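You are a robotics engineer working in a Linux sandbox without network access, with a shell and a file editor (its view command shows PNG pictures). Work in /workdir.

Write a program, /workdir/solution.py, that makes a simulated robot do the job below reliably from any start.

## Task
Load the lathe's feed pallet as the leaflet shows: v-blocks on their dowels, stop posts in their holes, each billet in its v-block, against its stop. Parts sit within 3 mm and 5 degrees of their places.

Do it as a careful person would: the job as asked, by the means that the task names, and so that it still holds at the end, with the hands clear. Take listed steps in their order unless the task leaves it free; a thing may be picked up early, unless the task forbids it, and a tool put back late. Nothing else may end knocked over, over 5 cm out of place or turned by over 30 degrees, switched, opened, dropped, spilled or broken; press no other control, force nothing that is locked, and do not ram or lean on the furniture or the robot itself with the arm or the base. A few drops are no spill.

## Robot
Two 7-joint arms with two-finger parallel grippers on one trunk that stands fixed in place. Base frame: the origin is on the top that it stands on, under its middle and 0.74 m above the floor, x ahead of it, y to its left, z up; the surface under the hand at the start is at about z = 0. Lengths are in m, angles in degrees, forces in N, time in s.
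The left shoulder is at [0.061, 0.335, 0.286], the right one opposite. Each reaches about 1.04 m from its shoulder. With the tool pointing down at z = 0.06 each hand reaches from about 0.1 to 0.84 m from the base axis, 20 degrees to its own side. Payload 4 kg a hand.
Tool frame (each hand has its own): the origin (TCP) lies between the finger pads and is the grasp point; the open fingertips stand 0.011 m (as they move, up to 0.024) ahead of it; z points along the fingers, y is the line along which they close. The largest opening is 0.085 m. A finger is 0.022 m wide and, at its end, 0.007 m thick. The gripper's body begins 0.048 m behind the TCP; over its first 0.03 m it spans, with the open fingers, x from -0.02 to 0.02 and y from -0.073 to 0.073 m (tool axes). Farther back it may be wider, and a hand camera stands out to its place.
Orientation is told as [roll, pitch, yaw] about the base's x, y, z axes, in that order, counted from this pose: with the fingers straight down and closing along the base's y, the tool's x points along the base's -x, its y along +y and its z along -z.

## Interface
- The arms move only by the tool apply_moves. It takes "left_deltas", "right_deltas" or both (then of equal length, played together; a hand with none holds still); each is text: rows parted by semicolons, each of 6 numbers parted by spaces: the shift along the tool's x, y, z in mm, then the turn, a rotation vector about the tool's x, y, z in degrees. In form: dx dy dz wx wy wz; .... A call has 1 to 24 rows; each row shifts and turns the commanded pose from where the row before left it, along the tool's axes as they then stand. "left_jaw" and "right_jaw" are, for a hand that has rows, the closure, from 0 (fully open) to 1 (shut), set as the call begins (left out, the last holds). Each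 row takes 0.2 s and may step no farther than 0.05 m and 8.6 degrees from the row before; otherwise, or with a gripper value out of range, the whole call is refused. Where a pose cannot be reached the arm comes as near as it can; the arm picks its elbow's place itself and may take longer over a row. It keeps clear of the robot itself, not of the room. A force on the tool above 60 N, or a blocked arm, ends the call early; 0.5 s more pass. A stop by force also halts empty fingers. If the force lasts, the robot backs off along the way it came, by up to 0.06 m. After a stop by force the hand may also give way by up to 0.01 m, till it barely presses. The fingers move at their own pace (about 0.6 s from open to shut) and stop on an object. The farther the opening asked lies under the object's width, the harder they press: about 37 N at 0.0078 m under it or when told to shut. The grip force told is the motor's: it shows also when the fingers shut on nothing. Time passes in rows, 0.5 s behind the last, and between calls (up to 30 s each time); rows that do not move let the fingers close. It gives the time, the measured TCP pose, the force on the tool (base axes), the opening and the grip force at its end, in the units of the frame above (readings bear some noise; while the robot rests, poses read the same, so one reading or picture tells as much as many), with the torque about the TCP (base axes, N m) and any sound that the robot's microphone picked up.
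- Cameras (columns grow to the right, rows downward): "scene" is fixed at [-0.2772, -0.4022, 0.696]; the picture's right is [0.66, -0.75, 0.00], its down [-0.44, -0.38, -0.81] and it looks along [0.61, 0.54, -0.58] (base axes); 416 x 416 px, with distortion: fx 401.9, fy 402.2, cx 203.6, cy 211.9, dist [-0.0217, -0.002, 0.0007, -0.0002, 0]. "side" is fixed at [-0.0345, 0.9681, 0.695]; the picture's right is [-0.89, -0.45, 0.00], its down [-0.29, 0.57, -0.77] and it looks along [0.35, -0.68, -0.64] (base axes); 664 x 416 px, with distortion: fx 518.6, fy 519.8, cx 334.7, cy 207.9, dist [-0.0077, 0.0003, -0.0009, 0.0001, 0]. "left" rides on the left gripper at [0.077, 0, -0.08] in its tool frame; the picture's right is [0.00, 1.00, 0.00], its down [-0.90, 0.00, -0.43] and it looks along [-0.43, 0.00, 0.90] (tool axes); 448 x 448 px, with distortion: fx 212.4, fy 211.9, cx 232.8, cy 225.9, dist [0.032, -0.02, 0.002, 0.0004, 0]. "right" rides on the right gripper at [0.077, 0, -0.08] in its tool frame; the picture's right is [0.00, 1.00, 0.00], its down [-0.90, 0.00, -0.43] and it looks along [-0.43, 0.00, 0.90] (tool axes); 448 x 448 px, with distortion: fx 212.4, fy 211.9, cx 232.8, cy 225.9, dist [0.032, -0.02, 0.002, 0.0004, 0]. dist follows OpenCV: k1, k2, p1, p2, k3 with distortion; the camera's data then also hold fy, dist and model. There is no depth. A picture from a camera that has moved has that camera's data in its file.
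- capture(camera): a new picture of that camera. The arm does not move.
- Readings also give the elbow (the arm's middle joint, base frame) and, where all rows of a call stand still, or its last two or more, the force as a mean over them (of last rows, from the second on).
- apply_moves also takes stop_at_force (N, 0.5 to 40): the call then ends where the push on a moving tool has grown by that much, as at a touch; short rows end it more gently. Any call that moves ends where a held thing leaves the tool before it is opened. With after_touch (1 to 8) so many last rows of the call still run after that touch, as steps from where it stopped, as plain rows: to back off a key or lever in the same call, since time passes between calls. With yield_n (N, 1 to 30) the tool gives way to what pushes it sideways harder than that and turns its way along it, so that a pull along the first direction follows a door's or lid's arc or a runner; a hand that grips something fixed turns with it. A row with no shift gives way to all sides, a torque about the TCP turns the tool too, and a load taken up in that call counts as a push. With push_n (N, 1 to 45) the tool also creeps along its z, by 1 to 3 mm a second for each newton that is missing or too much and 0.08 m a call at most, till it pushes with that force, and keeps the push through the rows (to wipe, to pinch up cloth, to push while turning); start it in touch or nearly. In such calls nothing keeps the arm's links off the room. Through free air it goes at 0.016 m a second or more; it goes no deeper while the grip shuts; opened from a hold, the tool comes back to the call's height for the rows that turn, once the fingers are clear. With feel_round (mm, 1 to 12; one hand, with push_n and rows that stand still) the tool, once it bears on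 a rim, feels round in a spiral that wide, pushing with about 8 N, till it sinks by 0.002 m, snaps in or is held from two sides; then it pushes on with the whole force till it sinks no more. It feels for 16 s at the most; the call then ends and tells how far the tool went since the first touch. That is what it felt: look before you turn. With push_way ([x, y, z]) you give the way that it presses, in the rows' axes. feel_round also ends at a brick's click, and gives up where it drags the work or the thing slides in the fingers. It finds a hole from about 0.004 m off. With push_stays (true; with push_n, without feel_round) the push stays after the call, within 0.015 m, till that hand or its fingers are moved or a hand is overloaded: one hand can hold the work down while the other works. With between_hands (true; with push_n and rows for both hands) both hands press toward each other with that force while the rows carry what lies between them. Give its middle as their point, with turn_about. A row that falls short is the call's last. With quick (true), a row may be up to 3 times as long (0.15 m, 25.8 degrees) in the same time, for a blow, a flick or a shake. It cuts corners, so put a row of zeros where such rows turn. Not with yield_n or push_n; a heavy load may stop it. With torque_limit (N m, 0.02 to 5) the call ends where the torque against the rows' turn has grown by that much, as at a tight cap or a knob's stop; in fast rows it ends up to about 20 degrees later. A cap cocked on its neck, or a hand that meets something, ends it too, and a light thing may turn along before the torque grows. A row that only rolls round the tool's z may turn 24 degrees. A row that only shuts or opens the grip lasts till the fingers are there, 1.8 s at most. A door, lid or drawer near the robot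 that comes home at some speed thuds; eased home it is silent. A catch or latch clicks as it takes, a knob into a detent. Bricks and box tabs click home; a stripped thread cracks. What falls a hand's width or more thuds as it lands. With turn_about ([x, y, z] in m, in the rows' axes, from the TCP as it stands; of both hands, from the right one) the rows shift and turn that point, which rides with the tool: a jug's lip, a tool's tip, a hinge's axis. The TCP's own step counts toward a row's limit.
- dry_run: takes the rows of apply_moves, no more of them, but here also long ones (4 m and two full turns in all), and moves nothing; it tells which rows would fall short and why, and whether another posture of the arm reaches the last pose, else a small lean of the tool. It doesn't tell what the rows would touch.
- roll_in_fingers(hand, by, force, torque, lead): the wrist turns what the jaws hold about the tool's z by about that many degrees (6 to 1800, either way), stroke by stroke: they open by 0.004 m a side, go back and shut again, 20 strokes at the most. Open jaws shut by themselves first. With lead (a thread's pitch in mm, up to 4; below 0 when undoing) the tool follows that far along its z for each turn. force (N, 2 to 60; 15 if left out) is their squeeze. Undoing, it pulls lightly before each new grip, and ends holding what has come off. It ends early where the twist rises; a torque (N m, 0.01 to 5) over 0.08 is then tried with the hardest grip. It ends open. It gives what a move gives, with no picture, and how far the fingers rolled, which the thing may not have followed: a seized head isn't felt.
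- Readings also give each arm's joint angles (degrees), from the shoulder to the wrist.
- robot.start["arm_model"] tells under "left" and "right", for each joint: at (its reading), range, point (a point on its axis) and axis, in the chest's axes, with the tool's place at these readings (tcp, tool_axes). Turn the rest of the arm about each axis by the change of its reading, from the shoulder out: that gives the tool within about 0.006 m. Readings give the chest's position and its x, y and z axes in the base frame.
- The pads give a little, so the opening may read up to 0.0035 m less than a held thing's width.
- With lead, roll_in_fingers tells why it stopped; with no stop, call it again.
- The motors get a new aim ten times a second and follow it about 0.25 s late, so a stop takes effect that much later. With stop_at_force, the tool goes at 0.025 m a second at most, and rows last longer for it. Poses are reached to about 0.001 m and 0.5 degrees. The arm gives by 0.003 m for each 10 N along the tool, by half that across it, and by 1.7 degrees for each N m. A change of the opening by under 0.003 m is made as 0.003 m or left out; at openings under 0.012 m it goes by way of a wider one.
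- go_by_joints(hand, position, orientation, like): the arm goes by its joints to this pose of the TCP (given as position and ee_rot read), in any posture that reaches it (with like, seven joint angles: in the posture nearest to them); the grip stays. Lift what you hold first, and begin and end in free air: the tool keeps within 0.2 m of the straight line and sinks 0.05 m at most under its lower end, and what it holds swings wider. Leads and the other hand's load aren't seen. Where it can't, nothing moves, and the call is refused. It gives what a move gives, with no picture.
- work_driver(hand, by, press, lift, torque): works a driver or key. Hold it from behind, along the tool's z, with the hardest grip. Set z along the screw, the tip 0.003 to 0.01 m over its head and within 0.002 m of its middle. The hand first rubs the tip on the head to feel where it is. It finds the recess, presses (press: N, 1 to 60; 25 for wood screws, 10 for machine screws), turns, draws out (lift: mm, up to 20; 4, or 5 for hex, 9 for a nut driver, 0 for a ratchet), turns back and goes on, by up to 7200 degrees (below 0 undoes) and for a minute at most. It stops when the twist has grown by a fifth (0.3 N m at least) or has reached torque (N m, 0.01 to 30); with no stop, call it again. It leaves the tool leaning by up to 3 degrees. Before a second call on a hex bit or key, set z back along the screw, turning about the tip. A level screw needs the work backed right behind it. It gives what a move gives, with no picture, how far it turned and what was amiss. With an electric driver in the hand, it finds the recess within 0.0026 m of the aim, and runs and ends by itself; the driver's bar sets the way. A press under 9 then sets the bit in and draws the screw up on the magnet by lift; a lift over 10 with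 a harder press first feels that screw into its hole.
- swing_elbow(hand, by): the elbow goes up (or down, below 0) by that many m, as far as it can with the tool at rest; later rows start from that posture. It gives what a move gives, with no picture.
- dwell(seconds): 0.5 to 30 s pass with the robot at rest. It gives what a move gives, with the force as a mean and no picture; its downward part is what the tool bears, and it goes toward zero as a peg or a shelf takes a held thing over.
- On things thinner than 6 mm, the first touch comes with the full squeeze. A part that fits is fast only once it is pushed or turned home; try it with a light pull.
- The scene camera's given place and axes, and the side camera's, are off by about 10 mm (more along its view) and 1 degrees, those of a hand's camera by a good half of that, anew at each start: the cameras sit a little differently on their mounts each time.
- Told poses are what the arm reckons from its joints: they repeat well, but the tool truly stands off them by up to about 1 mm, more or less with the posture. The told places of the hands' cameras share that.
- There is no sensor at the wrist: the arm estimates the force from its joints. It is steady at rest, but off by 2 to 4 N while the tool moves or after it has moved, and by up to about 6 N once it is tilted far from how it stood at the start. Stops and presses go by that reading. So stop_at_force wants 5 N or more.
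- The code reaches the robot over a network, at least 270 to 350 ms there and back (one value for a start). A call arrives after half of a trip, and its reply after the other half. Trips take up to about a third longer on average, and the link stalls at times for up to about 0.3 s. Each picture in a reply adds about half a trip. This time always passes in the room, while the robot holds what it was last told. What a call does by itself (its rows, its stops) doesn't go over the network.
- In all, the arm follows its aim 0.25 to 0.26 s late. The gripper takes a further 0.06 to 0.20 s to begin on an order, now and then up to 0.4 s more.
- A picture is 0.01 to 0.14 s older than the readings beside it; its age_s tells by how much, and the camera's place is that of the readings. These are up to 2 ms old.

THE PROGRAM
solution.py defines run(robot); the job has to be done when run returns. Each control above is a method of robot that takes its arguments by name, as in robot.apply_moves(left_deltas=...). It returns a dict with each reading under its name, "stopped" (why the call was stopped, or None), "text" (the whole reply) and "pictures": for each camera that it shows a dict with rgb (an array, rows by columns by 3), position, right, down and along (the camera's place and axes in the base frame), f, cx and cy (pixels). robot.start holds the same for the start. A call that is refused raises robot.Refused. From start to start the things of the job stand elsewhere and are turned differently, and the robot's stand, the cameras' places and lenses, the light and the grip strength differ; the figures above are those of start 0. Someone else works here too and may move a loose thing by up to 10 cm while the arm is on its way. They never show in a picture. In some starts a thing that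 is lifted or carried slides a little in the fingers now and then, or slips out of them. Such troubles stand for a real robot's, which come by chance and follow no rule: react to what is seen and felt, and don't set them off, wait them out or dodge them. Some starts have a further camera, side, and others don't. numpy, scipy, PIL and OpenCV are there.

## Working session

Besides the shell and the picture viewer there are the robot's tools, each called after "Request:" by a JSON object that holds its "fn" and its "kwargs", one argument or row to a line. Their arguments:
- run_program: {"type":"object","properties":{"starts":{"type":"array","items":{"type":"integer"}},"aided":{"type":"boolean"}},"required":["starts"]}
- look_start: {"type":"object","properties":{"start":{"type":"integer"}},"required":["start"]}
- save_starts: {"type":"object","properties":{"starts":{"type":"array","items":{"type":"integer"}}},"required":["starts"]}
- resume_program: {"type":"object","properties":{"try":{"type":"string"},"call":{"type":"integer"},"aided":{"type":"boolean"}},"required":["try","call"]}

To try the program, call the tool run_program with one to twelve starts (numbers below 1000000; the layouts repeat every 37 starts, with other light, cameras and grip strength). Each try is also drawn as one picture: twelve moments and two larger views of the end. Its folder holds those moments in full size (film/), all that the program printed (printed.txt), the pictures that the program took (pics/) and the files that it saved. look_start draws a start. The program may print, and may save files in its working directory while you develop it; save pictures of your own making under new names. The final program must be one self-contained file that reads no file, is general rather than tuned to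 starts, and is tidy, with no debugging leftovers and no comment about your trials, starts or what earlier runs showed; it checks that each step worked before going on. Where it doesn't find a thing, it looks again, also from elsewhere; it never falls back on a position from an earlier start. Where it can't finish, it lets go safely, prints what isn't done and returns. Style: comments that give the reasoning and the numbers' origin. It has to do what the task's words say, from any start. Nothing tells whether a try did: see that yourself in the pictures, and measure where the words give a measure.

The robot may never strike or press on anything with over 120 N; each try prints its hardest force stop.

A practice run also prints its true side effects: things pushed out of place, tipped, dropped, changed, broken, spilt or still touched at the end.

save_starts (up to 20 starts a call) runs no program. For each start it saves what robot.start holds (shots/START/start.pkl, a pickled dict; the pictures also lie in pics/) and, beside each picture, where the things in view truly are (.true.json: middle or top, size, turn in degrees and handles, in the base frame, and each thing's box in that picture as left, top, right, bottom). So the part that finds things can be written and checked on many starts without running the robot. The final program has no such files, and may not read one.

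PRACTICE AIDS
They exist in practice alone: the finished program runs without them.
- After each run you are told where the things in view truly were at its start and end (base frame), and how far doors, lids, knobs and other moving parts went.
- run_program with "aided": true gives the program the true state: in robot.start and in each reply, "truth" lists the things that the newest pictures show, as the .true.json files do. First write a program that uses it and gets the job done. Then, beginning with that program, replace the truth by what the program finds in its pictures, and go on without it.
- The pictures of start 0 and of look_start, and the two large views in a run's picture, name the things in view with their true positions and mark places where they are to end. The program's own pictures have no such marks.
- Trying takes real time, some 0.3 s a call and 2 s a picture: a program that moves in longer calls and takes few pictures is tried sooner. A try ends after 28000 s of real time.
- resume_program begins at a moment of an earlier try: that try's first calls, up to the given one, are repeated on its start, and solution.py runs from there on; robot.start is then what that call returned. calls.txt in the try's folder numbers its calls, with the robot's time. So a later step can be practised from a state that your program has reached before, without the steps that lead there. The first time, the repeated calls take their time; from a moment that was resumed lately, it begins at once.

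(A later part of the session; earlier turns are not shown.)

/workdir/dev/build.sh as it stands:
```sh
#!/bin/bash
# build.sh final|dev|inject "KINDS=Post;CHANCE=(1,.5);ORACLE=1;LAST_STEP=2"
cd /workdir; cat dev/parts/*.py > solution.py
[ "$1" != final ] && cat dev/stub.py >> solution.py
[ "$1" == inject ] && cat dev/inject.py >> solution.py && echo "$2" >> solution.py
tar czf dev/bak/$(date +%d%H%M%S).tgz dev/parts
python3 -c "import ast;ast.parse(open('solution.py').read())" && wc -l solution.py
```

Request:
{"fn": "run_program", "kwargs": {
  "starts": [519,523,527,531,535,539,543,547,551,554],
  "aided": true
}}

```text
start 519: the program ran to its end; ended at 844 s after 355 calls; force stops 0; side effects: none; picture: runs/040_start519/film.png
truly, at the start (base frame, m): pallet plate middle [0.27, 0.039, 0.015], turned -97.0 degrees; blue v-block middle [0.399, 0.331, 0.017], turned 104.0 degrees; stop post middle [0.465, 0.138, 0.038], turned -90.0 degrees; aluminium billet middle [0.38, -0.26, 0.034], turned -90.0 degrees; green v-block middle [0.25, 0.428, 0.013], turned -57.0 degrees; stop post middle [0.465, 0.094, 0.038], turned -90.0 degrees; copper billet middle [0.442, -0.26, 0.024], turned -90.0 degrees; red v-block middle [0.383, 0.506, 0.016], turned -148.0 degrees; stop post middle [0.465, 0.05, 0.038], turned -90.0 degrees; nylon billet middle [0.173, -0.315, 0.02], turned 118.0 degrees; yellow v-block middle [0.176, 0.339, 0.014], turned 76.0 degrees; stop post middle [0.465, 0.006, 0.038], turned -90.0 degrees; steel billet middle [0.464, -0.128, 0.016], turned 130.0 degrees; white v-block middle [0.509, 0.215, 0.012], turned -83.0 degrees; stop post middle [0.465, -0.038, 0.038], turned -90.0 degrees; brass billet middle [0.318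, -0.26, 0.022], turned -90.0 degrees
truly, at the end (base frame, m): pallet plate middle [0.27, 0.039, 0.015], turned -97.0 degrees; blue v-block middle [0.286, 0.191, 0.036], turned 83.0 degrees; stop post middle [0.317, -0.119, 0.039], turned -135.0 degrees; aluminium billet middle [0.38, -0.26, 0.034], turned -90.0 degrees; green v-block middle [0.276, 0.116, 0.032], turned -97.0 degrees; stop post middle [0.306, -0.042, 0.039], turned -127.0 degrees; copper billet middle [0.442, -0.26, 0.024], turned -90.0 degrees; red v-block middle [0.268, 0.04, 0.035], turned -97.0 degrees; stop post middle [0.336, 0.031, 0.039], turned -168.0 degrees; nylon billet middle [0.173, -0.315, 0.02], turned 118.0 degrees; yellow v-block middle [0.258, -0.036, 0.033], turned 83.0 degrees; stop post middle [0.325, 0.109, 0.039], turned 145.0 degrees; steel billet middle [0.464, -0.128, 0.016], turned 130.0 degrees; white v-block middle [0.249, -0.112, 0.031], turned 83.0 degrees; stop post middle [0.354, 0.183, 0.039], turned -53.0 degrees; brass billet middle [0.318, -0.26, 0.022], turned -90.0 degrees
Not done: aluminium billet, nylon billet, brass billet, copper billet, steel billet

start 523: the program ran to its end; ended at 2454 s after 942 calls; force stops 0; side effects: fp stop0 on the floor; picture: runs/040_start523/film.png
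truly, at the start (base frame, m): pallet plate middle [0.537, 0.153, 0.015], turned -95.0 degrees; blue v-block middle [0.827, -0.104, 0.017], turned 150.0 degrees; stop post middle [0.638, -0.115, 0.038], turned 180.0 degrees; aluminium billet middle [0.24, -0.03, 0.034], turned -180.0 degrees; green v-block middle [0.968, 0.094, 0.013], turned -102.0 degrees; stop post middle [0.594, -0.115, 0.038], turned 180.0 degrees; copper billet middle [0.376, -0.14, 0.014], turned 152.0 degrees; red v-block middle [0.889, -0.245, 0.016], turned -14.0 degrees; stop post middle [0.55, -0.115, 0.038], turned 180.0 degrees; nylon billet middle [0.187, 0.122, 0.02], turned 86.0 degrees; yellow v-block middle [0.713, 0.064, 0.014], turned 107.0 degrees; stop post middle [0.506, -0.115, 0.038], turned 180.0 degrees; steel billet middle [0.143, -0.153, 0.016], turned 159.0 degrees; white v-block middle [0.726, -0.05, 0.012], turned -34.0 degrees; stop post middle [0.462, -0.115, 0.038], turned -180.0 degrees; brass billet middle [0.176, 0.029, 0.019], turned -175.0 degrees
truly, at the end (base frame, m): pallet plate middle [0.537, 0.153, 0.015], turned -95.0 degrees; blue v-block middle [0.547, 0.305, 0.036], turned 85.0 degrees; stop post middle [0.935, -0.345, -0.732], turned 84.0 degrees; aluminium billet middle [0.24, -0.03, 0.034], turned -180.0 degrees; green v-block middle [0.54, 0.229, 0.032], turned -95.0 degrees; stop post middle [0.576, 0.074, 0.039], turned 171.0 degrees; copper billet middle [0.376, -0.14, 0.014], turned 152.0 degrees; red v-block middle [0.534, 0.154, 0.035], turned 85.0 degrees; stop post middle [0.602, 0.148, 0.039], turned 59.0 degrees; nylon billet middle [0.187, 0.122, 0.02], turned 86.0 degrees; yellow v-block middle [0.528, 0.077, 0.033], turned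 -95.0 degrees; stop post middle [0.59, -0.004, 0.039], turned 1.0 degrees; steel billet middle [0.143, -0.153, 0.016], turned 159.0 degrees; white v-block middle [0.521, 0.002, 0.031], turned -94.0 degrees; stop post middle [0.615, 0.299, 0.039], turned 85.0 degrees; brass billet middle [0.176, 0.029, 0.019], turned -175.0 degrees
Not done: stop post 2, aluminium billet, nylon billet, brass billet, copper billet, steel billet

start 527: the program ran to its end; ended at 1269 s after 447 calls; force stops 0; side effects: none; picture: runs/040_start527/film.png
truly, at the start (base frame, m): pallet plate middle [0.269, 0.114, 0.015], turned -86.0 degrees; blue v-block middle [0.495, 0.396, 0.017], turned -107.0 degrees; stop post middle [0.415, 0.188, 0.038], turned -90.0 degrees; aluminium billet middle [0.33, -0.21, 0.034], turned -90.0 degrees; green v-block middle [0.147, 0.536, 0.013], turned 92.0 degrees; stop post middle [0.415, 0.144, 0.038], turned -90.0 degrees; copper billet middle [0.44, -0.112, 0.014], turned 69.0 degrees; red v-block middle [0.402, 0.563, 0.016], turned 47.0 degrees; stop post middle [0.415, 0.1, 0.038], turned -90.0 degrees; nylon billet middle [0.122, -0.126, 0.02], turned 105.0 degrees; yellow v-block middle [0.327, 0.402, 0.014], turned -42.0 degrees; stop post middle [0.415, 0.056, 0.038], turned -90.0 degrees; steel billet middle [0.454, -0.21, 0.027], turned -90.0 degrees; white v-block middle [0.429, 0.295, 0.012], turned -86.0 degrees; stop post middle [0.415, 0.012, 0.038], turned -90.0 degrees; brass billet middle [0.268, -0.21, 0.022], turned -90.0 degrees
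truly, at the end (base frame, m): pallet plate middle [0.269, 0.114, 0.015], turned -86.0 degrees; blue v-block middle [0.255, 0.266, 0.036], turned -86.0 degrees; stop post middle [0.344, -0.034, 0.039], turned 128.0 degrees; aluminium billet middle [0.33, -0.21, 0.034], turned -90.0 degrees; green v-block middle [0.261, 0.19, 0.032], turned 94.0 degrees; stop post middle [0.319, 0.042, 0.039], turned -124.0 degrees; copper billet middle [0.44, -0.112, 0.014], turned 69.0 degrees; red v-block middle [0.265, 0.114, 0.035], turned 93.0 degrees; stop post middle [0.334, 0.119, 0.039], turned -87.0 degrees; nylon billet middle [0.122, -0.126, 0.02], turned 105.0 degrees; yellow v-block middle [0.27, 0.038, 0.033], turned -86.0 degrees; stop post middle [0.309, 0.193, 0.039], turned 24.0 degrees; steel billet middle [0.454, -0.21, 0.027], turned -90.0 degrees; white v-block middle [0.276, -0.038, 0.031], turned -86.0 degrees; stop post middle [0.324, 0.27, 0.039], turned -150.0 degrees; brass billet middle [0.268, -0.21, 0.022], turned -90.0 degrees
Not done: aluminium billet, nylon billet, brass billet, copper billet, steel billet

start 531: the program ran to its end; ended at 1556 s after 499 calls; force stops 0; side effects: none; picture: runs/040_start531/film.png
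truly, at the start (base frame, m): pallet plate middle [0.222, 0.216, 0.015], turned 95.0 degrees; blue v-block middle [0.448, 0.471, 0.017], turned -100.0 degrees; stop post middle [0.465, 0.288, 0.038], turned -90.0 degrees; aluminium billet middle [0.341, -0.098, 0.032], turned -100.0 degrees; green v-block middle [0.342, 0.693, 0.013], turned -106.0 degrees; stop post middle [0.465, 0.244, 0.038], turned -90.0 degrees; copper billet middle [0.512, -0.219, 0.014], turned -40.0 degrees; red v-block middle [0.511, 0.592, 0.016], turned -20.0 degrees; stop post middle [0.465, 0.2, 0.038], turned -90.0 degrees; nylon billet middle [0.208, -0.216, 0.02], turned -2.0 degrees; yellow v-block middle [0.31, 0.481, 0.014], turned -71.0 degrees; stop post middle [0.465, 0.156, 0.038], turned -90.0 degrees; steel billet middle [0.595, -0.103, 0.016], turned -47.0 degrees; white v-block middle [0.405, 0.384, 0.012], turned -83.0 degrees; stop post middle [0.465, 0.112, 0.038], turned -90.0 degrees; brass billet middle [0.289, -0.265, 0.013], turned 178.0 degrees
truly, at the end (base frame, m): pallet plate middle [0.222, 0.216, 0.015], turned 95.0 degrees; blue v-block middle [0.239, 0.065, 0.036], turned -85.0 degrees; stop post middle [0.205, 0.367, 0.044], turned -84.0 degrees; aluminium billet middle [0.341, -0.098, 0.032], turned -100.0 degrees; green v-block middle [0.232, 0.141, 0.032], turned -85.0 degrees; stop post middle [0.17, 0.287, 0.039], turned 113.0 degrees; copper billet middle [0.512, -0.219, 0.014], turned -40.0 degrees; red v-block middle [0.225, 0.216, 0.035], turned -85.0 degrees; stop post middle [0.157, 0.211, 0.039], turned -46.0 degrees; nylon billet middle [0.208, -0.216, 0.02], turned -2.0 degrees; yellow v-block middle [0.218, 0.292, 0.033], turned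 -85.0 degrees; stop post middle [0.184, 0.137, 0.039], turned 92.0 degrees; steel billet middle [0.595, -0.103, 0.016], turned -47.0 degrees; white v-block middle [0.211, 0.368, 0.031], turned -84.0 degrees; stop post middle [0.171, 0.059, 0.039], turned 66.0 degrees; brass billet middle [0.289, -0.265, 0.013], turned 178.0 degrees
Not done: stop post 5, aluminium billet, nylon billet, brass billet, copper billet, steel billet

start 535: the program ran to its end; ended at 1634 s after 489 calls; force stops 1, the hardest at 60 N; side effects: none; picture: runs/040_start535/film.png
truly, at the start (base frame, m): pallet plate middle [0.264, 0.193, 0.015], turned -85.0 degrees; blue v-block middle [0.604, 0.528, 0.017], turned -155.0 degrees; stop post middle [0.465, 0.288, 0.038], turned -90.0 degrees; aluminium billet middle [0.38, -0.11, 0.034], turned -90.0 degrees; green v-block middle [0.223, 0.61, 0.013], turned 13.0 degrees; stop post middle [0.465, 0.244, 0.038], turned -90.0 degrees; copper billet middle [0.47, 0.013, 0.014], turned 103.0 degrees; red v-block middle [0.456, 0.609, 0.016], turned -126.0 degrees; stop post middle [0.465, 0.2, 0.038], turned -90.0 degrees; nylon billet middle [0.177, -0.149, 0.024], turned -156.0 degrees; yellow v-block middle [0.353, 0.459, 0.014], turned 129.0 degrees; stop post middle [0.465, 0.156, 0.038], turned -90.0 degrees; steel billet middle [0.591, -0.068, 0.016], turned 143.0 degrees; white v-block middle [0.46, 0.456, 0.012], turned 150.0 degrees; stop post middle [0.465, 0.112, 0.038], turned -90.0 degrees; brass billet middle [0.318, -0.11, 0.022], turned -90.0 degrees
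truly, at the end (base frame, m): pallet plate middle [0.264, 0.193, 0.015], turned -85.0 degrees; blue v-block middle [0.248, 0.344, 0.036], turned 95.0 degrees; stop post middle [0.342, 0.048, 0.039], turned 90.0 degrees; aluminium billet middle [0.38, -0.11, 0.034], turned -90.0 degrees; green v-block middle [0.255, 0.269, 0.032], turned -85.0 degrees; stop post middle [0.316, 0.121, 0.039], turned 90.0 degrees; copper billet middle [0.47, 0.013, 0.014], turned 103.0 degrees; red v-block middle [0.261, 0.193, 0.035], turned -85.0 degrees; stop post middle [0.329, 0.199, 0.039], turned -91.0 degrees; nylon billet middle [0.177, -0.149, 0.024], turned -156.0 degrees; yellow v-block middle [0.267, 0.118, 0.033], turned 95.0 degrees; stop post middle [0.303, 0.273, 0.039], turned 145.0 degrees; steel billet middle [0.591, -0.068, 0.016], turned 143.0 degrees; white v-block middle [0.274, 0.041, 0.031], turned 95.0 degrees; stop post middle [0.316, 0.351, 0.039], turned 39.0 degrees; brass billet middle [0.318, -0.11, 0.022], turned -90.0 degrees
Not done: aluminium billet, nylon billet, brass billet, copper billet, steel billet

start 539: the program ran to its end; ended at 778 s after 347 calls; force stops 0; side effects: none; picture: runs/040_start539/film.png
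truly, at the start (base frame, m): pallet plate middle [0.266, 0.201, 0.015], turned -80.0 degrees; blue v-block middle [0.416, 0.484, 0.017], turned -112.0 degrees; stop post middle [0.465, 0.288, 0.038], turned -90.0 degrees; aluminium billet middle [0.38, -0.11, 0.034], turned -90.0 degrees; green v-block middle [0.316, 0.604, 0.013], turned 104.0 degrees; stop post middle [0.465, 0.244, 0.038], turned -90.0 degrees; copper billet middle [0.492, -0.014, 0.014], turned -73.0 degrees; red v-block middle [0.556, 0.528, 0.016], turned 15.0 degrees; stop post middle [0.465, 0.2, 0.038], turned -90.0 degrees; nylon billet middle [0.121, -0.275, 0.02], turned 134.0 degrees; yellow v-block middle [0.238, 0.484, 0.014], turned 125.0 degrees; stop post middle [0.465, 0.156, 0.038], turned -90.0 degrees; steel billet middle [0.602, -0.077, 0.016], turned -67.0 degrees; white v-block middle [0.442, 0.382, 0.012], turned 37.0 degrees; stop post middle [0.465, 0.112, 0.038], turned -90.0 degrees; brass billet middle [0.318, -0.11, 0.022], turned -90.0 degrees
truly, at the end (base frame, m): pallet plate middle [0.266, 0.201, 0.015], turned -80.0 degrees; blue v-block middle [0.236, 0.35, 0.036], turned -79.0 degrees; stop post middle [0.358, 0.063, 0.039], turned -133.0 degrees; aluminium billet middle [0.38, -0.11, 0.034], turned -90.0 degrees; green v-block middle [0.249, 0.276, 0.032], turned 100.0 degrees; stop post middle [0.324, 0.134, 0.039], turned -177.0 degrees; copper billet middle [0.492, -0.014, 0.014], turned -73.0 degrees; red v-block middle [0.263, 0.2, 0.035], turned -80.0 degrees; stop post middle [0.33, 0.213, 0.039], turned -58.0 degrees; nylon billet middle [0.121, -0.275, 0.02], turned 134.0 degrees; yellow v-block middle [0.276, 0.125, 0.033], turned 100.0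 degrees; stop post middle [0.297, 0.284, 0.039], turned -81.0 degrees; steel billet middle [0.602, -0.077, 0.016], turned -67.0 degrees; white v-block middle [0.29, 0.051, 0.031], turned 100.0 degrees; stop post middle [0.303, 0.362, 0.039], turned 70.0 degrees; brass billet middle [0.318, -0.11, 0.022], turned -90.0 degrees
Not done: aluminium billet, nylon billet, brass billet, copper billet, steel billet

start 543: the program ran to its end; ended at 1405 s after 454 calls; force stops 0; side effects: none; picture: runs/040_start543/film.png
truly, at the start (base frame, m): pallet plate middle [0.31, 0.209, 0.015], turned -89.0 degrees; blue v-block middle [0.463, 0.491, 0.017], turned -65.0 degrees; stop post middle [0.465, 0.288, 0.038], turned -90.0 degrees; aluminium billet middle [0.38, -0.11, 0.034], turned -90.0 degrees; green v-block middle [0.213, 0.591, 0.013], turned 165.0 degrees; stop post middle [0.465, 0.244, 0.038], turned -90.0 degrees; copper billet middle [0.467, -0.042, 0.018], turned 85.0 degrees; red v-block middle [0.404, 0.642, 0.016], turned 59.0 degrees; stop post middle [0.465, 0.2, 0.038], turned -90.0 degrees; nylon billet middle [0.087, -0.043, 0.02], turned -123.0 degrees; yellow v-block middle [0.17, 0.477, 0.014], turned -139.0 degrees; stop post middle [0.465, 0.156, 0.038], turned -90.0 degrees; steel billet middle [0.642, -0.115, 0.016], turned 111.0 degrees; white v-block middle [0.475, 0.393, 0.012], turned 10.0 degrees; stop post middle [0.465, 0.112, 0.038], turned -90.0 degrees; brass billet middle [0.318, -0.11, 0.022], turned -90.0 degrees
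truly, at the end (base frame, m): pallet plate middle [0.31, 0.209, 0.015], turned -89.0 degrees; blue v-block middle [0.305, 0.362, 0.036], turned -89.0 degrees; stop post middle [0.376, 0.058, 0.039], turned 178.0 degrees; aluminium billet middle [0.38, -0.11, 0.034], turned -90.0 degrees; green v-block middle [0.306, 0.286, 0.032], turned 90.0 degrees; stop post middle [0.356, 0.134, 0.039], turned -64.0 degrees; copper billet middle [0.467, -0.042, 0.018], turned 85.0 degrees; red v-block middle [0.306, 0.21, 0.035], turned 91.0 degrees; stop post middle [0.375, 0.211, 0.039], turned -145.0 degrees; nylon billet middle [0.087, -0.043, 0.02], turned -123.0 degrees; yellow v-block middle [0.308, 0.134, 0.033], turned 90.0 degrees; stop post middle [0.355, 0.286, 0.039], turned -116.0 degrees; steel billet middle [0.642, -0.115, 0.016], turned 111.0 degrees; white v-block middle [0.308, 0.057, 0.031], turned -89.0 degrees; stop post middle [0.544, 0.11, 0.028], turned -94.0 degrees; brass billet middle [0.318, -0.11, 0.022], turned -90.0 degrees
Not done: stop post 1, aluminium billet, nylon billet, brass billet, copper billet, steel billet

start 547: the program ran to its end; ended at 823 s after 355 calls; force stops 0; side effects: none; picture: runs/040_start547/film.png
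truly, at the start (base frame, m): pallet plate middle [0.295, 0.189, 0.015], turned -91.0 degrees; blue v-block middle [0.457, 0.466, 0.017], turned 8.0 degrees; stop post middle [0.465, 0.288, 0.038], turned -90.0 degrees; aluminium billet middle [0.38, -0.11, 0.034], turned -90.0 degrees; green v-block middle [0.39, 0.589, 0.013], turned -74.0 degrees; stop post middle [0.465, 0.244, 0.038], turned -90.0 degrees; copper billet middle [0.442, -0.11, 0.024], turned -90.0 degrees; red v-block middle [0.602, 0.55, 0.016], turned 43.0 degrees; stop post middle [0.465, 0.2, 0.038], turned -90.0 degrees; nylon billet middle [0.19, -0.14, 0.02], turned -41.0 degrees; yellow v-block middle [0.258, 0.461, 0.014], turned -147.0 degrees; stop post middle [0.465, 0.156, 0.038], turned -90.0 degrees; steel billet middle [0.565, -0.1, 0.021], turned -27.0 degrees; white v-block middle [0.446, 0.368, 0.012], turned 52.0 degrees; stop post middle [0.465, 0.112, 0.038], turned -90.0 degrees; brass billet middle [0.318, -0.11, 0.022], turned -90.0 degrees
truly, at the end (base frame, m): pallet plate middle [0.295, 0.189, 0.015], turned -91.0 degrees; blue v-block middle [0.294, 0.341, 0.036], turned 89.0 degrees; stop post middle [0.359, 0.036, 0.039], turned -133.0 degrees; aluminium billet middle [0.38, -0.11, 0.034], turned -90.0 degrees; green v-block middle [0.293, 0.265, 0.032], turned -90.0 degrees; stop post middle [0.34, 0.112, 0.039], turned -43.0 degrees; copper billet middle [0.442, -0.11, 0.024], turned -90.0 degrees; red v-block middle [0.293, 0.189, 0.035], turned -90.0 degrees; stop post middle [0.361, 0.188, 0.039], turned -47.0 degrees; nylon billet middle [0.19, -0.14, 0.02], turned -41.0 degrees; yellow v-block middle [0.292, 0.113, 0.033], turned 89.0 degrees;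 stop post middle [0.342, 0.265, 0.039], turned -1.0 degrees; steel billet middle [0.565, -0.1, 0.021], turned -27.0 degrees; white v-block middle [0.291, 0.037, 0.031], turned 90.0 degrees; stop post middle [0.362, 0.34, 0.039], turned -8.0 degrees; brass billet middle [0.318, -0.11, 0.022], turned -90.0 degrees
Not done: aluminium billet, nylon billet, brass billet, copper billet, steel billet

start 551: the program ran to its end; ended at 823 s after 364 calls; force stops 0; side effects: none; picture: runs/040_start551/film.png
truly, at the start (base frame, m): pallet plate middle [0.306, 0.181, 0.015], turned -78.0 degrees; blue v-block middle [0.411, 0.446, 0.017], turned 69.0 degrees; stop post middle [0.465, 0.288, 0.038], turned -90.0 degrees; aluminium billet middle [0.38, -0.11, 0.034], turned -90.0 degrees; green v-block middle [0.415, 0.584, 0.013], turned 17.0 degrees; stop post middle [0.465, 0.244, 0.038], turned -90.0 degrees; copper billet middle [0.487, -0.205, 0.014], turned -38.0 degrees; red v-block middle [0.56, 0.532, 0.016], turned 82.0 degrees; stop post middle [0.465, 0.2, 0.038], turned -90.0 degrees; nylon billet middle [0.246, -0.278, 0.02], turned -163.0 degrees; yellow v-block middle [0.301, 0.493, 0.014], turned -142.0 degrees; stop post middle [0.465, 0.156, 0.038], turned -90.0 degrees; steel billet middle [0.621, -0.108, 0.016], turned -123.0 degrees; white v-block middle [0.505, 0.412, 0.012], turned -162.0 degrees; stop post middle [0.465, 0.112, 0.038], turned -90.0 degrees; brass billet middle [0.318, -0.11, 0.022], turned -90.0 degrees
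truly, at the end (base frame, m): pallet plate middle [0.306, 0.181, 0.015], turned -78.0 degrees; blue v-block middle [0.271, 0.328, 0.036], turned 102.0 degrees; stop post middle [0.403, 0.046, 0.039], turned 82.0 degrees; aluminium billet middle [0.38, -0.11, 0.034], turned -90.0 degrees; green v-block middle [0.287, 0.254, 0.032], turned 103.0 degrees; stop post middle [0.367, 0.116, 0.039], turned -128.0 degrees; copper billet middle [0.487, -0.205, 0.014], turned -38.0 degrees; red v-block middle [0.303, 0.18, 0.035], turned 102.0 degrees; stop post middle [0.37, 0.195, 0.039], turned -162.0 degrees; nylon billet middle [0.246, -0.278, 0.02], turned -163.0 degrees; yellow v-block middle [0.32, 0.106, 0.033], turned -78.0 degrees; stop post middle [0.334, 0.265, 0.039], turned -31.0 degrees; steel billet middle [0.621, -0.108, 0.016], turned -123.0 degrees; white v-block middle [0.336, 0.031, 0.031], turned 102.0 degrees; stop post middle [0.337, 0.343, 0.039], turned 70.0 degrees; brass billet middle [0.318, -0.11, 0.022], turned -90.0 degrees
Not done: aluminium billet, nylon billet, brass billet, copper billet, steel billet

start 554: the program ran to its end; ended at 884 s after 384 calls; force stops 0; side effects: none; picture: runs/040_start554/film.png
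truly, at the start (base frame, m): pallet plate middle [0.306, 0.063, 0.015], turned -90.0 degrees; blue v-block middle [0.471, 0.376, 0.017], turned -94.0 degrees; stop post middle [0.465, 0.188, 0.038], turned -90.0 degrees; aluminium billet middle [0.38, -0.21, 0.034], turned -90.0 degrees; green v-block middle [0.246, 0.502, 0.013], turned 122.0 degrees; stop post middle [0.465, 0.144, 0.038], turned -90.0 degrees; copper billet middle [0.469, -0.097, 0.014], turned -46.0 degrees; red v-block middle [0.377, 0.459, 0.016], turned 9.0 degrees; stop post middle [0.465, 0.1, 0.038], turned -90.0 degrees; nylon billet middle [0.187, -0.246, 0.02], turned -107.0 degrees; yellow v-block middle [0.273, 0.362, 0.014], turned -160.0 degrees; stop post middle [0.465, 0.056, 0.038], turned -90.0 degrees; steel billet middle [0.504, -0.21, 0.027], turned -90.0 degrees; white v-block middle [0.455, 0.269, 0.012], turned 145.0 degrees; stop post middle [0.465, 0.012, 0.038], turned -90.0 degrees; brass billet middle [0.318, -0.21, 0.022], turned -90.0 degrees
truly, at the end (base frame, m): pallet plate middle [0.306, 0.063, 0.015], turned -90.0 degrees; blue v-block middle [0.303, 0.215, 0.036], turned -90.0 degrees; stop post middle [0.373, -0.089, 0.039], turned -162.0 degrees; aluminium billet middle [0.38, -0.21, 0.034], turned -90.0 degrees; green v-block middle [0.304, 0.139, 0.032], turned 90.0 degrees; stop post middle [0.352, -0.013, 0.039], turned -117.0 degrees; copper billet middle [0.469, -0.097, 0.014], turned -46.0 degrees; red v-block middle [0.304, 0.063, 0.035], turned -89.0 degrees; stop post middle [0.372, 0.063, 0.039], turned -152.0 degrees; nylon billet middle [0.187, -0.246, 0.02], turned -107.0 degrees; yellow v-block middle [0.303, -0.013, 0.033], turned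 -90.0 degrees; stop post middle [0.352, 0.139, 0.039], turned -161.0 degrees; steel billet middle [0.504, -0.21, 0.027], turned -90.0 degrees; white v-block middle [0.304, -0.089, 0.031], turned -89.0 degrees; stop post middle [0.372, 0.215, 0.039], turned 136.0 degrees; brass billet middle [0.318, -0.21, 0.022], turned -90.0 degrees
Not done: aluminium billet, nylon billet, brass billet, copper billet, steel billet
```

```bash
cd /workdir && dev/build.sh final && cmp solution.py dev/bak/final_039.py && echo same && wc -l solution.py dev/parts/*.py && ls runs | tail -12
```

```text
2011 solution.py
same
  2011 solution.py
    19 dev/parts/a_head.py
   160 dev/parts/b_geom.py
   142 dev/parts/c_shapes.py
   228 dev/parts/d_view.py
   207 dev/parts/e_arm.py
   185 dev/parts/f1_search.py
   150 dev/parts/f2_parts.py
   191 dev/parts/g_plan.py
   279 dev/parts/h_scene.py
   450 dev/parts/i_job.py
  4022 total
039_start1082
039_start1083
040_start519
040_start523
040_start527
040_start531
040_start535
040_start539
040_start543
040_start547
040_start551
040_start554
```

```bash
cd /workdir && for s in 535 531 543; do echo "=== $s"; wc -l runs/040_start$s/log.txt runs/040_start$s/calls.txt; tail -30 runs/040_start$s/printed.txt; done
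```

```text
=== 535
  297 runs/040_start535/log.txt
  488 runs/040_start535/calls.txt
  785 total
Not done: aluminium billet, nylon billet, brass billet, copper billet, steel billet
=== 531
  243 runs/040_start531/log.txt
  499 runs/040_start531/calls.txt
  742 total
Not done: stop post 5, aluminium billet, nylon billet, brass billet, copper billet, steel billet
=== 543
  221 runs/040_start543/log.txt
  454 runs/040_start543/calls.txt
  675 total
Not done: stop post 1, aluminium billet, nylon billet, brass billet, copper billet, steel billet
```

```bash
cd /workdir && cat dev/parts/i_job.py
```

```text
# ------------------------------------------------------------------- the job

# Views of the bench from well over the leaflet's top (0.26), as polar poses of the left hand.
SURVEY = [(0.34, -7, 0.40, 0, 0, 27), (0.33, 2, 0.40, -10, 0, 98),
          (0.23, -28, 0.38, 5, -9, 208), (0.44, -40, 0.36, 14, 5, 290)]
WIDER = [(0.50, -30, 0.38, 0, -10, 180), (0.52, 0, 0.38, 0, -10, 90), (0.36, 0, 0.38, 0, 0, 270)]
TOUCH = 8           # a force that is surely a touch: the reading drifts by up to 4 N in a move
TRIES = 10          # of looking for or fetching one part, before it is given up


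def mirrored(side, polar):
    s = MIRROR[side]
    return np.multiply(polar, (1, s, 1, s, 1, s)) + (0, 0, 0, 0, 0, 180 - 180 * s)


def same_grip(a, b):
    """Whether two grips, each a side and a tool pose, are nearly the same."""
    return a[0] == b[0] and np.less(apart(a[1], b[1]), (0.025, 20)).all()


class Job:
    def __init__(self, robot):
        self.scene = Scene()
        self.arms = {side: Arm(robot, side) for side in SHOULDER}
        self.working = None         # the arm that has the bench; the other one is parked

    # ---- getting about

    def way(self, arm, goal, gap=None):
        other = self.arms[OTHER[arm.side]]
        return route(arm, goal, self.scene.obstacles() + arm_body(other.side, other.pose), max(arm.gap, gap or 0))

    def travel(self, arm, goal, gap=None):
        poses = self.way(arm, goal, gap)
        if poses is None:
            raise Trouble(f"no clear way for the {arm.side} hand")
        # The elbow drifts outward as the arm goes.  Where it could meet the wall, it is put back every few rows.
        wary = self.scene.beside_wall(arm.side)
        rows = 4 if wary else len(poses) + 1
        for first in range(0, len(poses) + 1, rows):
            if not arm.follow((poses + [goal])[first:first + rows], gap):
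                raise Trouble(f"the {arm.side} hand was {arm.stopped}")
            if wary:
                arm.raise_elbow()
        arm.aim = arm.pose
        if apart(arm.pose, goal)[0] > 0.03:
            raise Trouble(f"the {arm.side} hand fell short")
        arm.reach(goal, 0.006)

    def park(self, arm):
        self.travel(arm, self.scene.parking(arm.side), OPEN)

    def use(self, side):
        if self.working not in (None, self.arms[side]):
            self.park(self.working)
        self.working = self.arms[side]
        return self.working

    def look_at(self, point, height, spin, sides=SHOULDER):
        """A view of a point of the bench, from a height or as near above it as there is room; or None."""
        def dislike(side):
            return abs(norm((point - SHOULDER[side])[:2]) - 0.45) + 0.1 * (self.arms[side] is not self.working)

        for extra, side in itertools.product((0, 0.08, 0.18), sorted(sides, key=dislike)):
            goal = pointing(side, point, height + extra, spin)
            obstacles = self.scene.barriers(side)
            if (strain(side, goal) < 0.9 and clearance(hand_points(goal, OPEN), obstacles) > 0.02
                    and clearance(link_points(side, goal), obstacles, 0.1) > 0.08):
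                with suppress(Trouble):
                    self.travel(self.use(side), goal, OPEN)
                    return self.working.look()
        return None

    # ---- finding things

    def survey(self, stops):
        """Views from high up, where no knowledge of the bench is needed."""
        views = []
        for side, arm in self.arms.items():
            for stop in stops:
                arm.follow(polar_path(side, [to_polar(side, arm.aim), mirrored(side, stop)], 0.04))
                arm.line(arm.aim)
                views.append(arm.look())
            arm.follow(polar_path(side, [to_polar(side, arm.aim), np.array((0.32, 0, 0.40, 0, 0, 180))], 0.04))
        return views

    def calibrate(self, side):
        """Find where a camera sits on its hand, from views of the pallet's rings from three sides."""
        arm, pallet = self.arms[side], self.scene.pallet
        views = []
        for stops in (((0.20, 180), (0.13, 280), (0.12, 180), (0.13, 80)), ((0.16, 130), (0.16, 230))):
            views += filter(None, [self.look_at(pallet.pose[:3, 3], *stop, [side]) for stop in stops])
            for flip in (0, 180) if len(views) > 2 else ():
                mount, pose, support = fit_mount(views, pallet.shape, pallet.pose @ turn(flip * Z))
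                if support > 0.67:      # off by a row of rings, half of them still fit, and chance adds to that
                    arm.camera.mount, pallet.pose = mount, pose
                    return views
        raise Trouble(f"the {side} camera could not be calibrated on the pallet")

    def begin(self):
        for side, arm in self.arms.items():
            first = from_polar(side, mirrored(side, SURVEY[0]))
            arm.line(shift(first[:3, 3] - arm.aim[:3, 3]) @ arm.aim, 0.04)
            arm.swing(first)
        views = self.survey(SURVEY)
        for arm in self.arms.values():
            arm.camera.bench = bench_tones([view for view in views if view.camera is arm.camera])
        if not self.scene.find_fixtures(views):
            views += self.survey(WIDER)
            if not self.scene.find_fixtures(views):
                raise Trouble("the pallet or the post rack was not found")
        self.working = self.arms["left"]
        for side in ("right", "left"):
            views += self.calibrate(side)
        self.scene.refine_fixtures(views)
        self.scene.find_all(views)

    def hunt(self, part):
        """Look for a part round where it was last seen, then farther and farther off, all over the bench."""
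        scene, views = self.scene, []
        points = list(scene.grid(0.3, 0.15))
        if part.last_seen is not None:
            last, part.fallen = part.last_seen * (1, 1, 0), True
            points = sorted([last, *points], key=lambda point: norm(point - last))
        spins = np.array([290, 180, 70]) + 15 * (part.tries % 3 - 1)        # never quite the same views twice
        for point in points:
            views += filter(None, [self.look_at(point, 0.16, spin) for spin in spins])
            if views and scene.find(part, views, (shift(point), 0.22, 0.22)):
                return
        scene.find_all(views)       # it may have been taken for another part
        part.tries += 2             # three such rounds are enough
        raise Trouble(f"the {part.name} was not found")

    # ---- fetching

    def plan(self, part, begun=None):
        """The best Move for bringing a part nearer its place.  One that is begun is kept unless much worse."""
        def handicap(side, T):
            arm = self.arms[side]
            change = 0.3 + 0.2 if arm is not self.working else 0.002 * apart(arm.aim, T)[1]
            anew = 4 if begun and not same_grip((begun.side, begun.tool), (side, T)) else 0
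            return change + anew + 3 * sum(same_grip(failure, (side, T)) for failure in part.failures)

        scene = self.scene
        obstacles = {side: scene.barriers(side, part) for side in SHOULDER}
        best = best_move(part, part.pose, [(0, scene.seat(part))], obstacles, handicap)
        if best.cost > 9:       # so awkward that it may be better to set it down and take it anew
            detour = best_move(part, part.pose, scene.spare_seats(part), obstacles, handicap, best.cost - DETOUR)
            best = detour._replace(cost=detour.cost + DETOUR, aside=True) if detour.side else best
        if not best.side or best.cost > 24 and not best_move(part, part.pose, None, obstacles, handicap, 8).side:
            # There is hardly room for the fingers, or each grip has failed.
            drag = best_drag(part, obstacles, handicap)
            best = drag._replace(cost=24) if drag.side else best
        return best

    def peek(self, arm, T):
        """A pose over a grip and to one side, so that this view and the next give a part's height."""
        def room(U):
            return clearance(hand_points(U, OPEN), self.scene.obstacles(), 0.03) - 0.02 * strain(arm.side, U) ** 2

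        best = max((backed(shift(y * T[:3, 1]) @ T, 0.09) for y in (-0.07, 0.07)), key=room)
        return next((U for U in (best, backed(T, 0.09)) if room(U) > 0.012), backed(T, HOVER))

    def approach(self, part, plan):
        """Bring the open fingers over a part, measuring it on the way.  Returns the plan as it then stands."""
        scene = self.scene
        for _ in range(4):
            if not plan.side:
                break
            side, T, opening = plan.side, plan.tool, plan.opening
            arm, views = self.use(side), []
            for stop, gap in ((self.peek(arm, T), OPEN), (backed(T, 0.04), opening)):
                part.failures.append((side, T))     # till it proves to be within reach
                self.travel(arm, stop, gap)
                part.failures.pop()
                views.append(arm.look())
                scene.check_round(T[:3, 3], views[-1], part)
                there = scene.check(part, views[-1])
                if not there:
                    break
            if part.pose is None:
                raise Trouble(f"the {part.name} is not where it was")
            if there:
                scene.measure(part, views)
            plan = self.plan(part, plan if there else None)
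            if there and same_grip((plan.side, plan.tool), (side, T)):
                return plan
        scene.lose(part)        # so that it is looked at afresh
        raise Trouble(f"there is no way to take the {part.name}")

    def go_down(self, part, plan):
        """Bring the fingers down round a part, or onto it."""
        arm, T = self.working, plan.tool
        self.travel(arm, backed(T, 0.028), plan.opening)
        arm.reach(backed(T, 0.028), 0.001)
        arm.line(T, 0.005, stop_at_force=TOUCH)
        if apart(arm.pose, T)[0] > 0.0035:
            raise Trouble(f"the fingers did not get down at the {part.name}")

    def drag(self, part, way):
        """Press on a part and draw it along: the pads hold on it better than it does on the bench."""
        arm, start = self.working, self.working.aim
        path = [start] * 4 + [shift(k * way) @ start for k in np.linspace(0, 1, 20)]
        arm.follow(path, push_n=12, push_way=(-start[2, :3]).tolist())      # 12: the reading may be 6 N off
        arm.aim = arm.pose
        part.pose = shift(*(arm.pose - start)[:2, 3], 0) @ part.pose
        self.scene.lose(part)
        arm.line(backed(arm.aim, HOVER))

    def take(self, part, plan):
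        """Grip a part and lift it."""
        arm, grip, width, opening = self.working, inv(plan.tool) @ part.pose, plan.width, plan.opening
        arm.fingers(0)
        if not width - 0.004 < arm.gap < width + 0.002:     # the pads give by up to 3.5 mm
            felt = arm.gap
            arm.fingers(opening)
            if isinstance(part, Billet) and self.scene.tell_apart(part, felt):
                raise Trouble(f"what looked like the {part.name} is another")
            self.scene.lose(part)
            raise Trouble(f"the fingers did not close on the {part.name} as they should")
        grip[[0, 2], 3] = (inv(arm.pose) @ part.pose)[[0, 2], 3]    # the pads centre it and square it
        arm.load, arm.grip, arm.width = part, grip, width
        part.held, part.last_rest, part.pose = True, part.pose, None
        start = arm.aim
        # Slowly at first: it may have to come out of a hole or off its dowels.
        if not arm.follow([raised(start, h) for h in (0.004, 0.008, 0.013, 0.02, 0.03, 0.045, HOVER)]):
            raise Trouble(f"lifting the {part.name}, the hand was {arm.stopped}")

    # ---- setting down

    def measure_load(self, arm, view):
        """Where the part sits in the fingers now: its weight may have drawn it down the pads, or tipped it."""
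        part = arm.load
        if not arm.holding():
            raise Trouble(f"the {part.name} has slipped out")
        axes = view.hand @ turn(angle_about(Z, -view.hand[2, :3] * (1, 0, 1), Y) * Y)       # z down the pads

        def fit(down, slide, tilt):
            start = shift(down * axes[:3, 2]) @ view.hand @ arm.grip
            return fit_pose([view], part.shape, start, (0.0007, 0.0005, slide, 0.7, tilt, 0.7), axes=axes)

        pose, support = fit(0, 0.001, 2)
        for down in (0, 0.010, 0.020):      # each fit reaches some 10 mm on, and by 30 mm the part is out
            wide = fit(down, 0.007, 7)
            if wide[1] > support + 0.05:
                pose, support = wide
            if support > 0.62:
                break
        if support > 0.4:
            arm.grip = inv(view.hand) @ pose

    def put(self, arm, seat):
        """How to set the load on a seat.  The plan's margin may be used up: a fingertip may touch down first."""
        return best_put(arm.side, arm.load, arm.grip, arm.width, [seat], self.scene.barriers(arm.side), least=-0.002)

    def release(self, arm, seat):
        """Let go of the part and draw back.  Returns a view of it."""
        part, start = arm.load, arm.aim
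        arm.fingers(min(arm.width + 0.008, OPEN))
        arm.load, part.held, part.fallen, part.pose = None, False, False, part.normal(seat)
        arm.follow([backed(start, h) for h in (0.005, 0.012, 0.02, 0.03, 0.04, 0.04)])
        view = arm.look()
        arm.line(backed(start, HOVER))
        return view

    def set_aside(self, arm):
        """Set the held part down on a free patch of the bench, in the way that leads on most easily."""
        part, scene = arm.load, self.scene
        seats, obstacles = scene.spare_seats(part), {side: scene.barriers(side) for side in SHOULDER}
        onward = [(0, scene.seat(part))] + [(cost + DETOUR, seat) for cost, seat in seats if cost < ON_SIDE]
        least, best = np.inf, None
        for cost, pose in sorted((self.put(arm, seat) for seat in seats), key=lambda put: put[0])[:24]:
            if cost < least and self.way(arm, raised(pose @ inv(arm.grip), HOVER)):
                cost += min(24, best_move(part, part.normal(pose), onward, obstacles, limit=least - cost).cost)
                least, best = (cost, pose) if cost < least else (least, best)
        if best is None:
            raise Trouble(f"there is no room to set the {part.name} down")
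        part.failures.append((arm.side, best @ inv(arm.grip)))      # till it proves to be within reach
        self.travel(arm, raised(best @ inv(arm.grip), HOVER))
        part.failures.pop()
        self.measure_load(arm, arm.look())
        arm.reach(raised(best @ inv(arm.grip), 0.012))
        arm.line(raised(best @ inv(arm.grip), -0.003), 0.003, stop_at_force=TOUCH)
        self.release(arm, best)

    def load(self, arm):
        """Set the held part in its place on the pallet."""
        part, scene = arm.load, self.scene
        short = -0.005 if isinstance(part, Billet) else 0   # a billet goes down well clear of its stop

        def tool(height):
            return scene.pallet.pose @ shift(0, short, height) @ place @ inv(arm.grip)

        def measure():
            view = arm.look()
            self.measure_load(arm, view)
            if not scene.check_pallet(view, [(part.shape, view.hand @ arm.grip)]):
                raise Trouble("the pallet is not where it was")

        def is_stuck():
            return arm.holding() and arm.pose[2, 3] - tool(0)[2, 3] > 0.003

        for attempt in range(4):
            seat = self.put(arm, (0, scene.seat(part)))[1]
            if seat is None:
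                raise Trouble(f"held as it is, the {part.name} cannot be set in its place")
            place = inv(scene.pallet.pose) @ seat
            self.travel(arm, tool(HOVER))
            measure()
            if not np.less(apart(arm.pose, tool(HOVER)), (0.010, 6)).all():
                continue        # the part has slid or the pallet was moved: the way down is planned anew
            arm.reach(tool(part.lead + 0.008))
            measure()
            arm.reach(tool(part.lead + 0.003), 0.0005)
            arm.line(tool(-0.005), 0.003, stop_at_force=TOUCH)
            if is_stuck():
                for _ in range(5):
                    if is_stuck():
                        arm.settle(tool(-0.003)[2, 3])
                if is_stuck() and attempt:
                    arm.feel_in()
                self.measure_load(arm, arm.look())      # the pressing may only have pushed it up the pads
            if arm.holding() and not is_stuck():
                break
            arm.line(raised(arm.pose, HOVER), 0.01)
        else:
            raise Trouble(f"the {part.name} does not go into its place")
        if short:
            self.slide_home(arm)
        part.done = self.in_place(part, [self.release(arm, scene.pallet.pose @ place)])

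    def slide_home(self, arm):
        """Slide a billet along its groove till it just touches the stop, which a push would tip in its hole."""
        scene, part = self.scene, arm.load
        arm.line(raised(arm.pose, 0.0003))      # pressed into the groove, it would lag behind
        for _ in range(3):
            view = arm.look()
            scene.check_pallet(view, [(part.shape, view.hand @ arm.grip)])
            felt = -(inv(scene.seat(part)) @ view.hand @ arm.grip)[2, 3]
            seen, support = scene.stop_gap(part, [view], felt)
            gap = seen if support > 0.4 else felt
            if gap < 0.0004:
                return
            arm.line(shift((gap + 0.0001) * scene.pallet.pose[:3, 1]) @ arm.aim, 0.002)

    def in_place(self, part, views):
        """Whether a part is seen in its place.  A single view can be 3 mm off, so in doubt one more is taken."""
        scene = self.scene

        def shows(view):
            scene.check_pallet(view)    # measured in the same picture, so that the camera's own error drops out
            return scene.seated(part, [view])

        if any(map(shows, views)):
            return True
        view = self.look_at(scene.seat(part)[:3, 3] * (1, 1, 0), 0.13, 180)
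        return view is not None and shows(view)

    # ---- the whole

    def recover(self):
        """After a trouble: get the hand clear, and set down or account for what it held."""
        arm = self.working
        part = arm.load
        if part and not arm.holding():
            part.held, part.last_seen, arm.load = False, carry(arm.pose @ arm.grip, part.shape.middle), None
        arm.aim = arm.pose
        if self.scene.beside_wall(arm.side):
            arm.raise_elbow()
        rise = 0.12 - hand_points(arm.pose, arm.gap)[:, 2].min()
        if rise > 0:
            arm.line(raised(arm.aim, rise) if arm.load else backed(arm.aim, rise), 0.01)
        if arm.load:
            self.set_aside(arm)

    def advance(self, parts):
        """Deal with one of the parts of a step: the first that is easy to take, or else the easiest.

        One that has fallen may lie in the others' way, and so comes first while there is hope.
        """
        plans = []
        for part in sorted(parts, key=lambda part: part.pose is not None and not part.fallen):
            if part.pose is None:
                part.tries += 1
                self.hunt(part)
            plans.append((self.plan(part), part))
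            if plans[-1][0].cost < 3 or part.fallen and part.tries < TRIES / 2:
                break
        plan, part = min(plans, key=lambda option: option[0].cost)
        part.tries += 1
        plan = self.approach(part, plan)
        part.failures.append((plan.side, plan.tool))        # till the part is up
        self.go_down(part, plan)
        if plan.drag is not None:
            return self.drag(part, plan.drag)
        self.take(part, plan)
        part.failures.pop()
        return self.set_aside(self.working) if plan.aside else self.load(self.working)

    def inspect(self):
        """Look the loaded pallet over; what has been nudged is done again."""
        scene = self.scene
        for stations in ((0, 1), (2, 3, 4)):
            point = carry(scene.pallet.pose, np.array([PITCH * (np.mean(stations) - 2), 0.02, 0]))
            views = list(filter(None, [self.look_at(point, 0.13, spin) for spin in (240, 120)]))
            for part in scene.parts:
                if part.done and part.station in stations and not isinstance(part, Block):
                    if clear := best_views(views, part.shape, part.pose, scene.sights(part), 2, 0.6):
                        part.done = self.in_place(part, clear)

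    def work(self):
        """Do the steps in their order.  Where a part is given up, the rest of its step is still done."""
        parts = self.scene.parts
        while left := [part for part in parts if not part.done]:
            todo = [part for part in left if part.step == left[0].step and part.tries < TRIES]
            if not todo:
                return
            try:
                if self.working.load:
                    todo[0].tries += 1
                    self.recover()
                self.advance(todo)
                if all(part.done for part in parts):
                    self.inspect()
            except Trouble as trouble:
                print(f"Trouble: {trouble}.")
                with suppress(Trouble):
                    self.recover()

    def finish(self):
        """Leave the hands empty and clear."""
        arm = self.working
        if arm and arm.load:
            arm.line(raised(arm.aim, -arm.aim[2, 3]), 0.01, stop_at_force=TOUCH)
            self.release(arm, arm.pose @ arm.grip)
        if arm:
            self.park(arm)


def run(robot):
    job = Job(robot)
    try:
        job.begin()
        job.work()
    except (Trouble, robot.Refused) as trouble:
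        print(f"Giving up: {trouble}.")
    with suppress(Trouble):
        job.finish()
    left = [part.name for part in job.scene.parts if not part.done]
    print("Not done: " + ", ".join(left) if left else "The pallet is loaded.")
```

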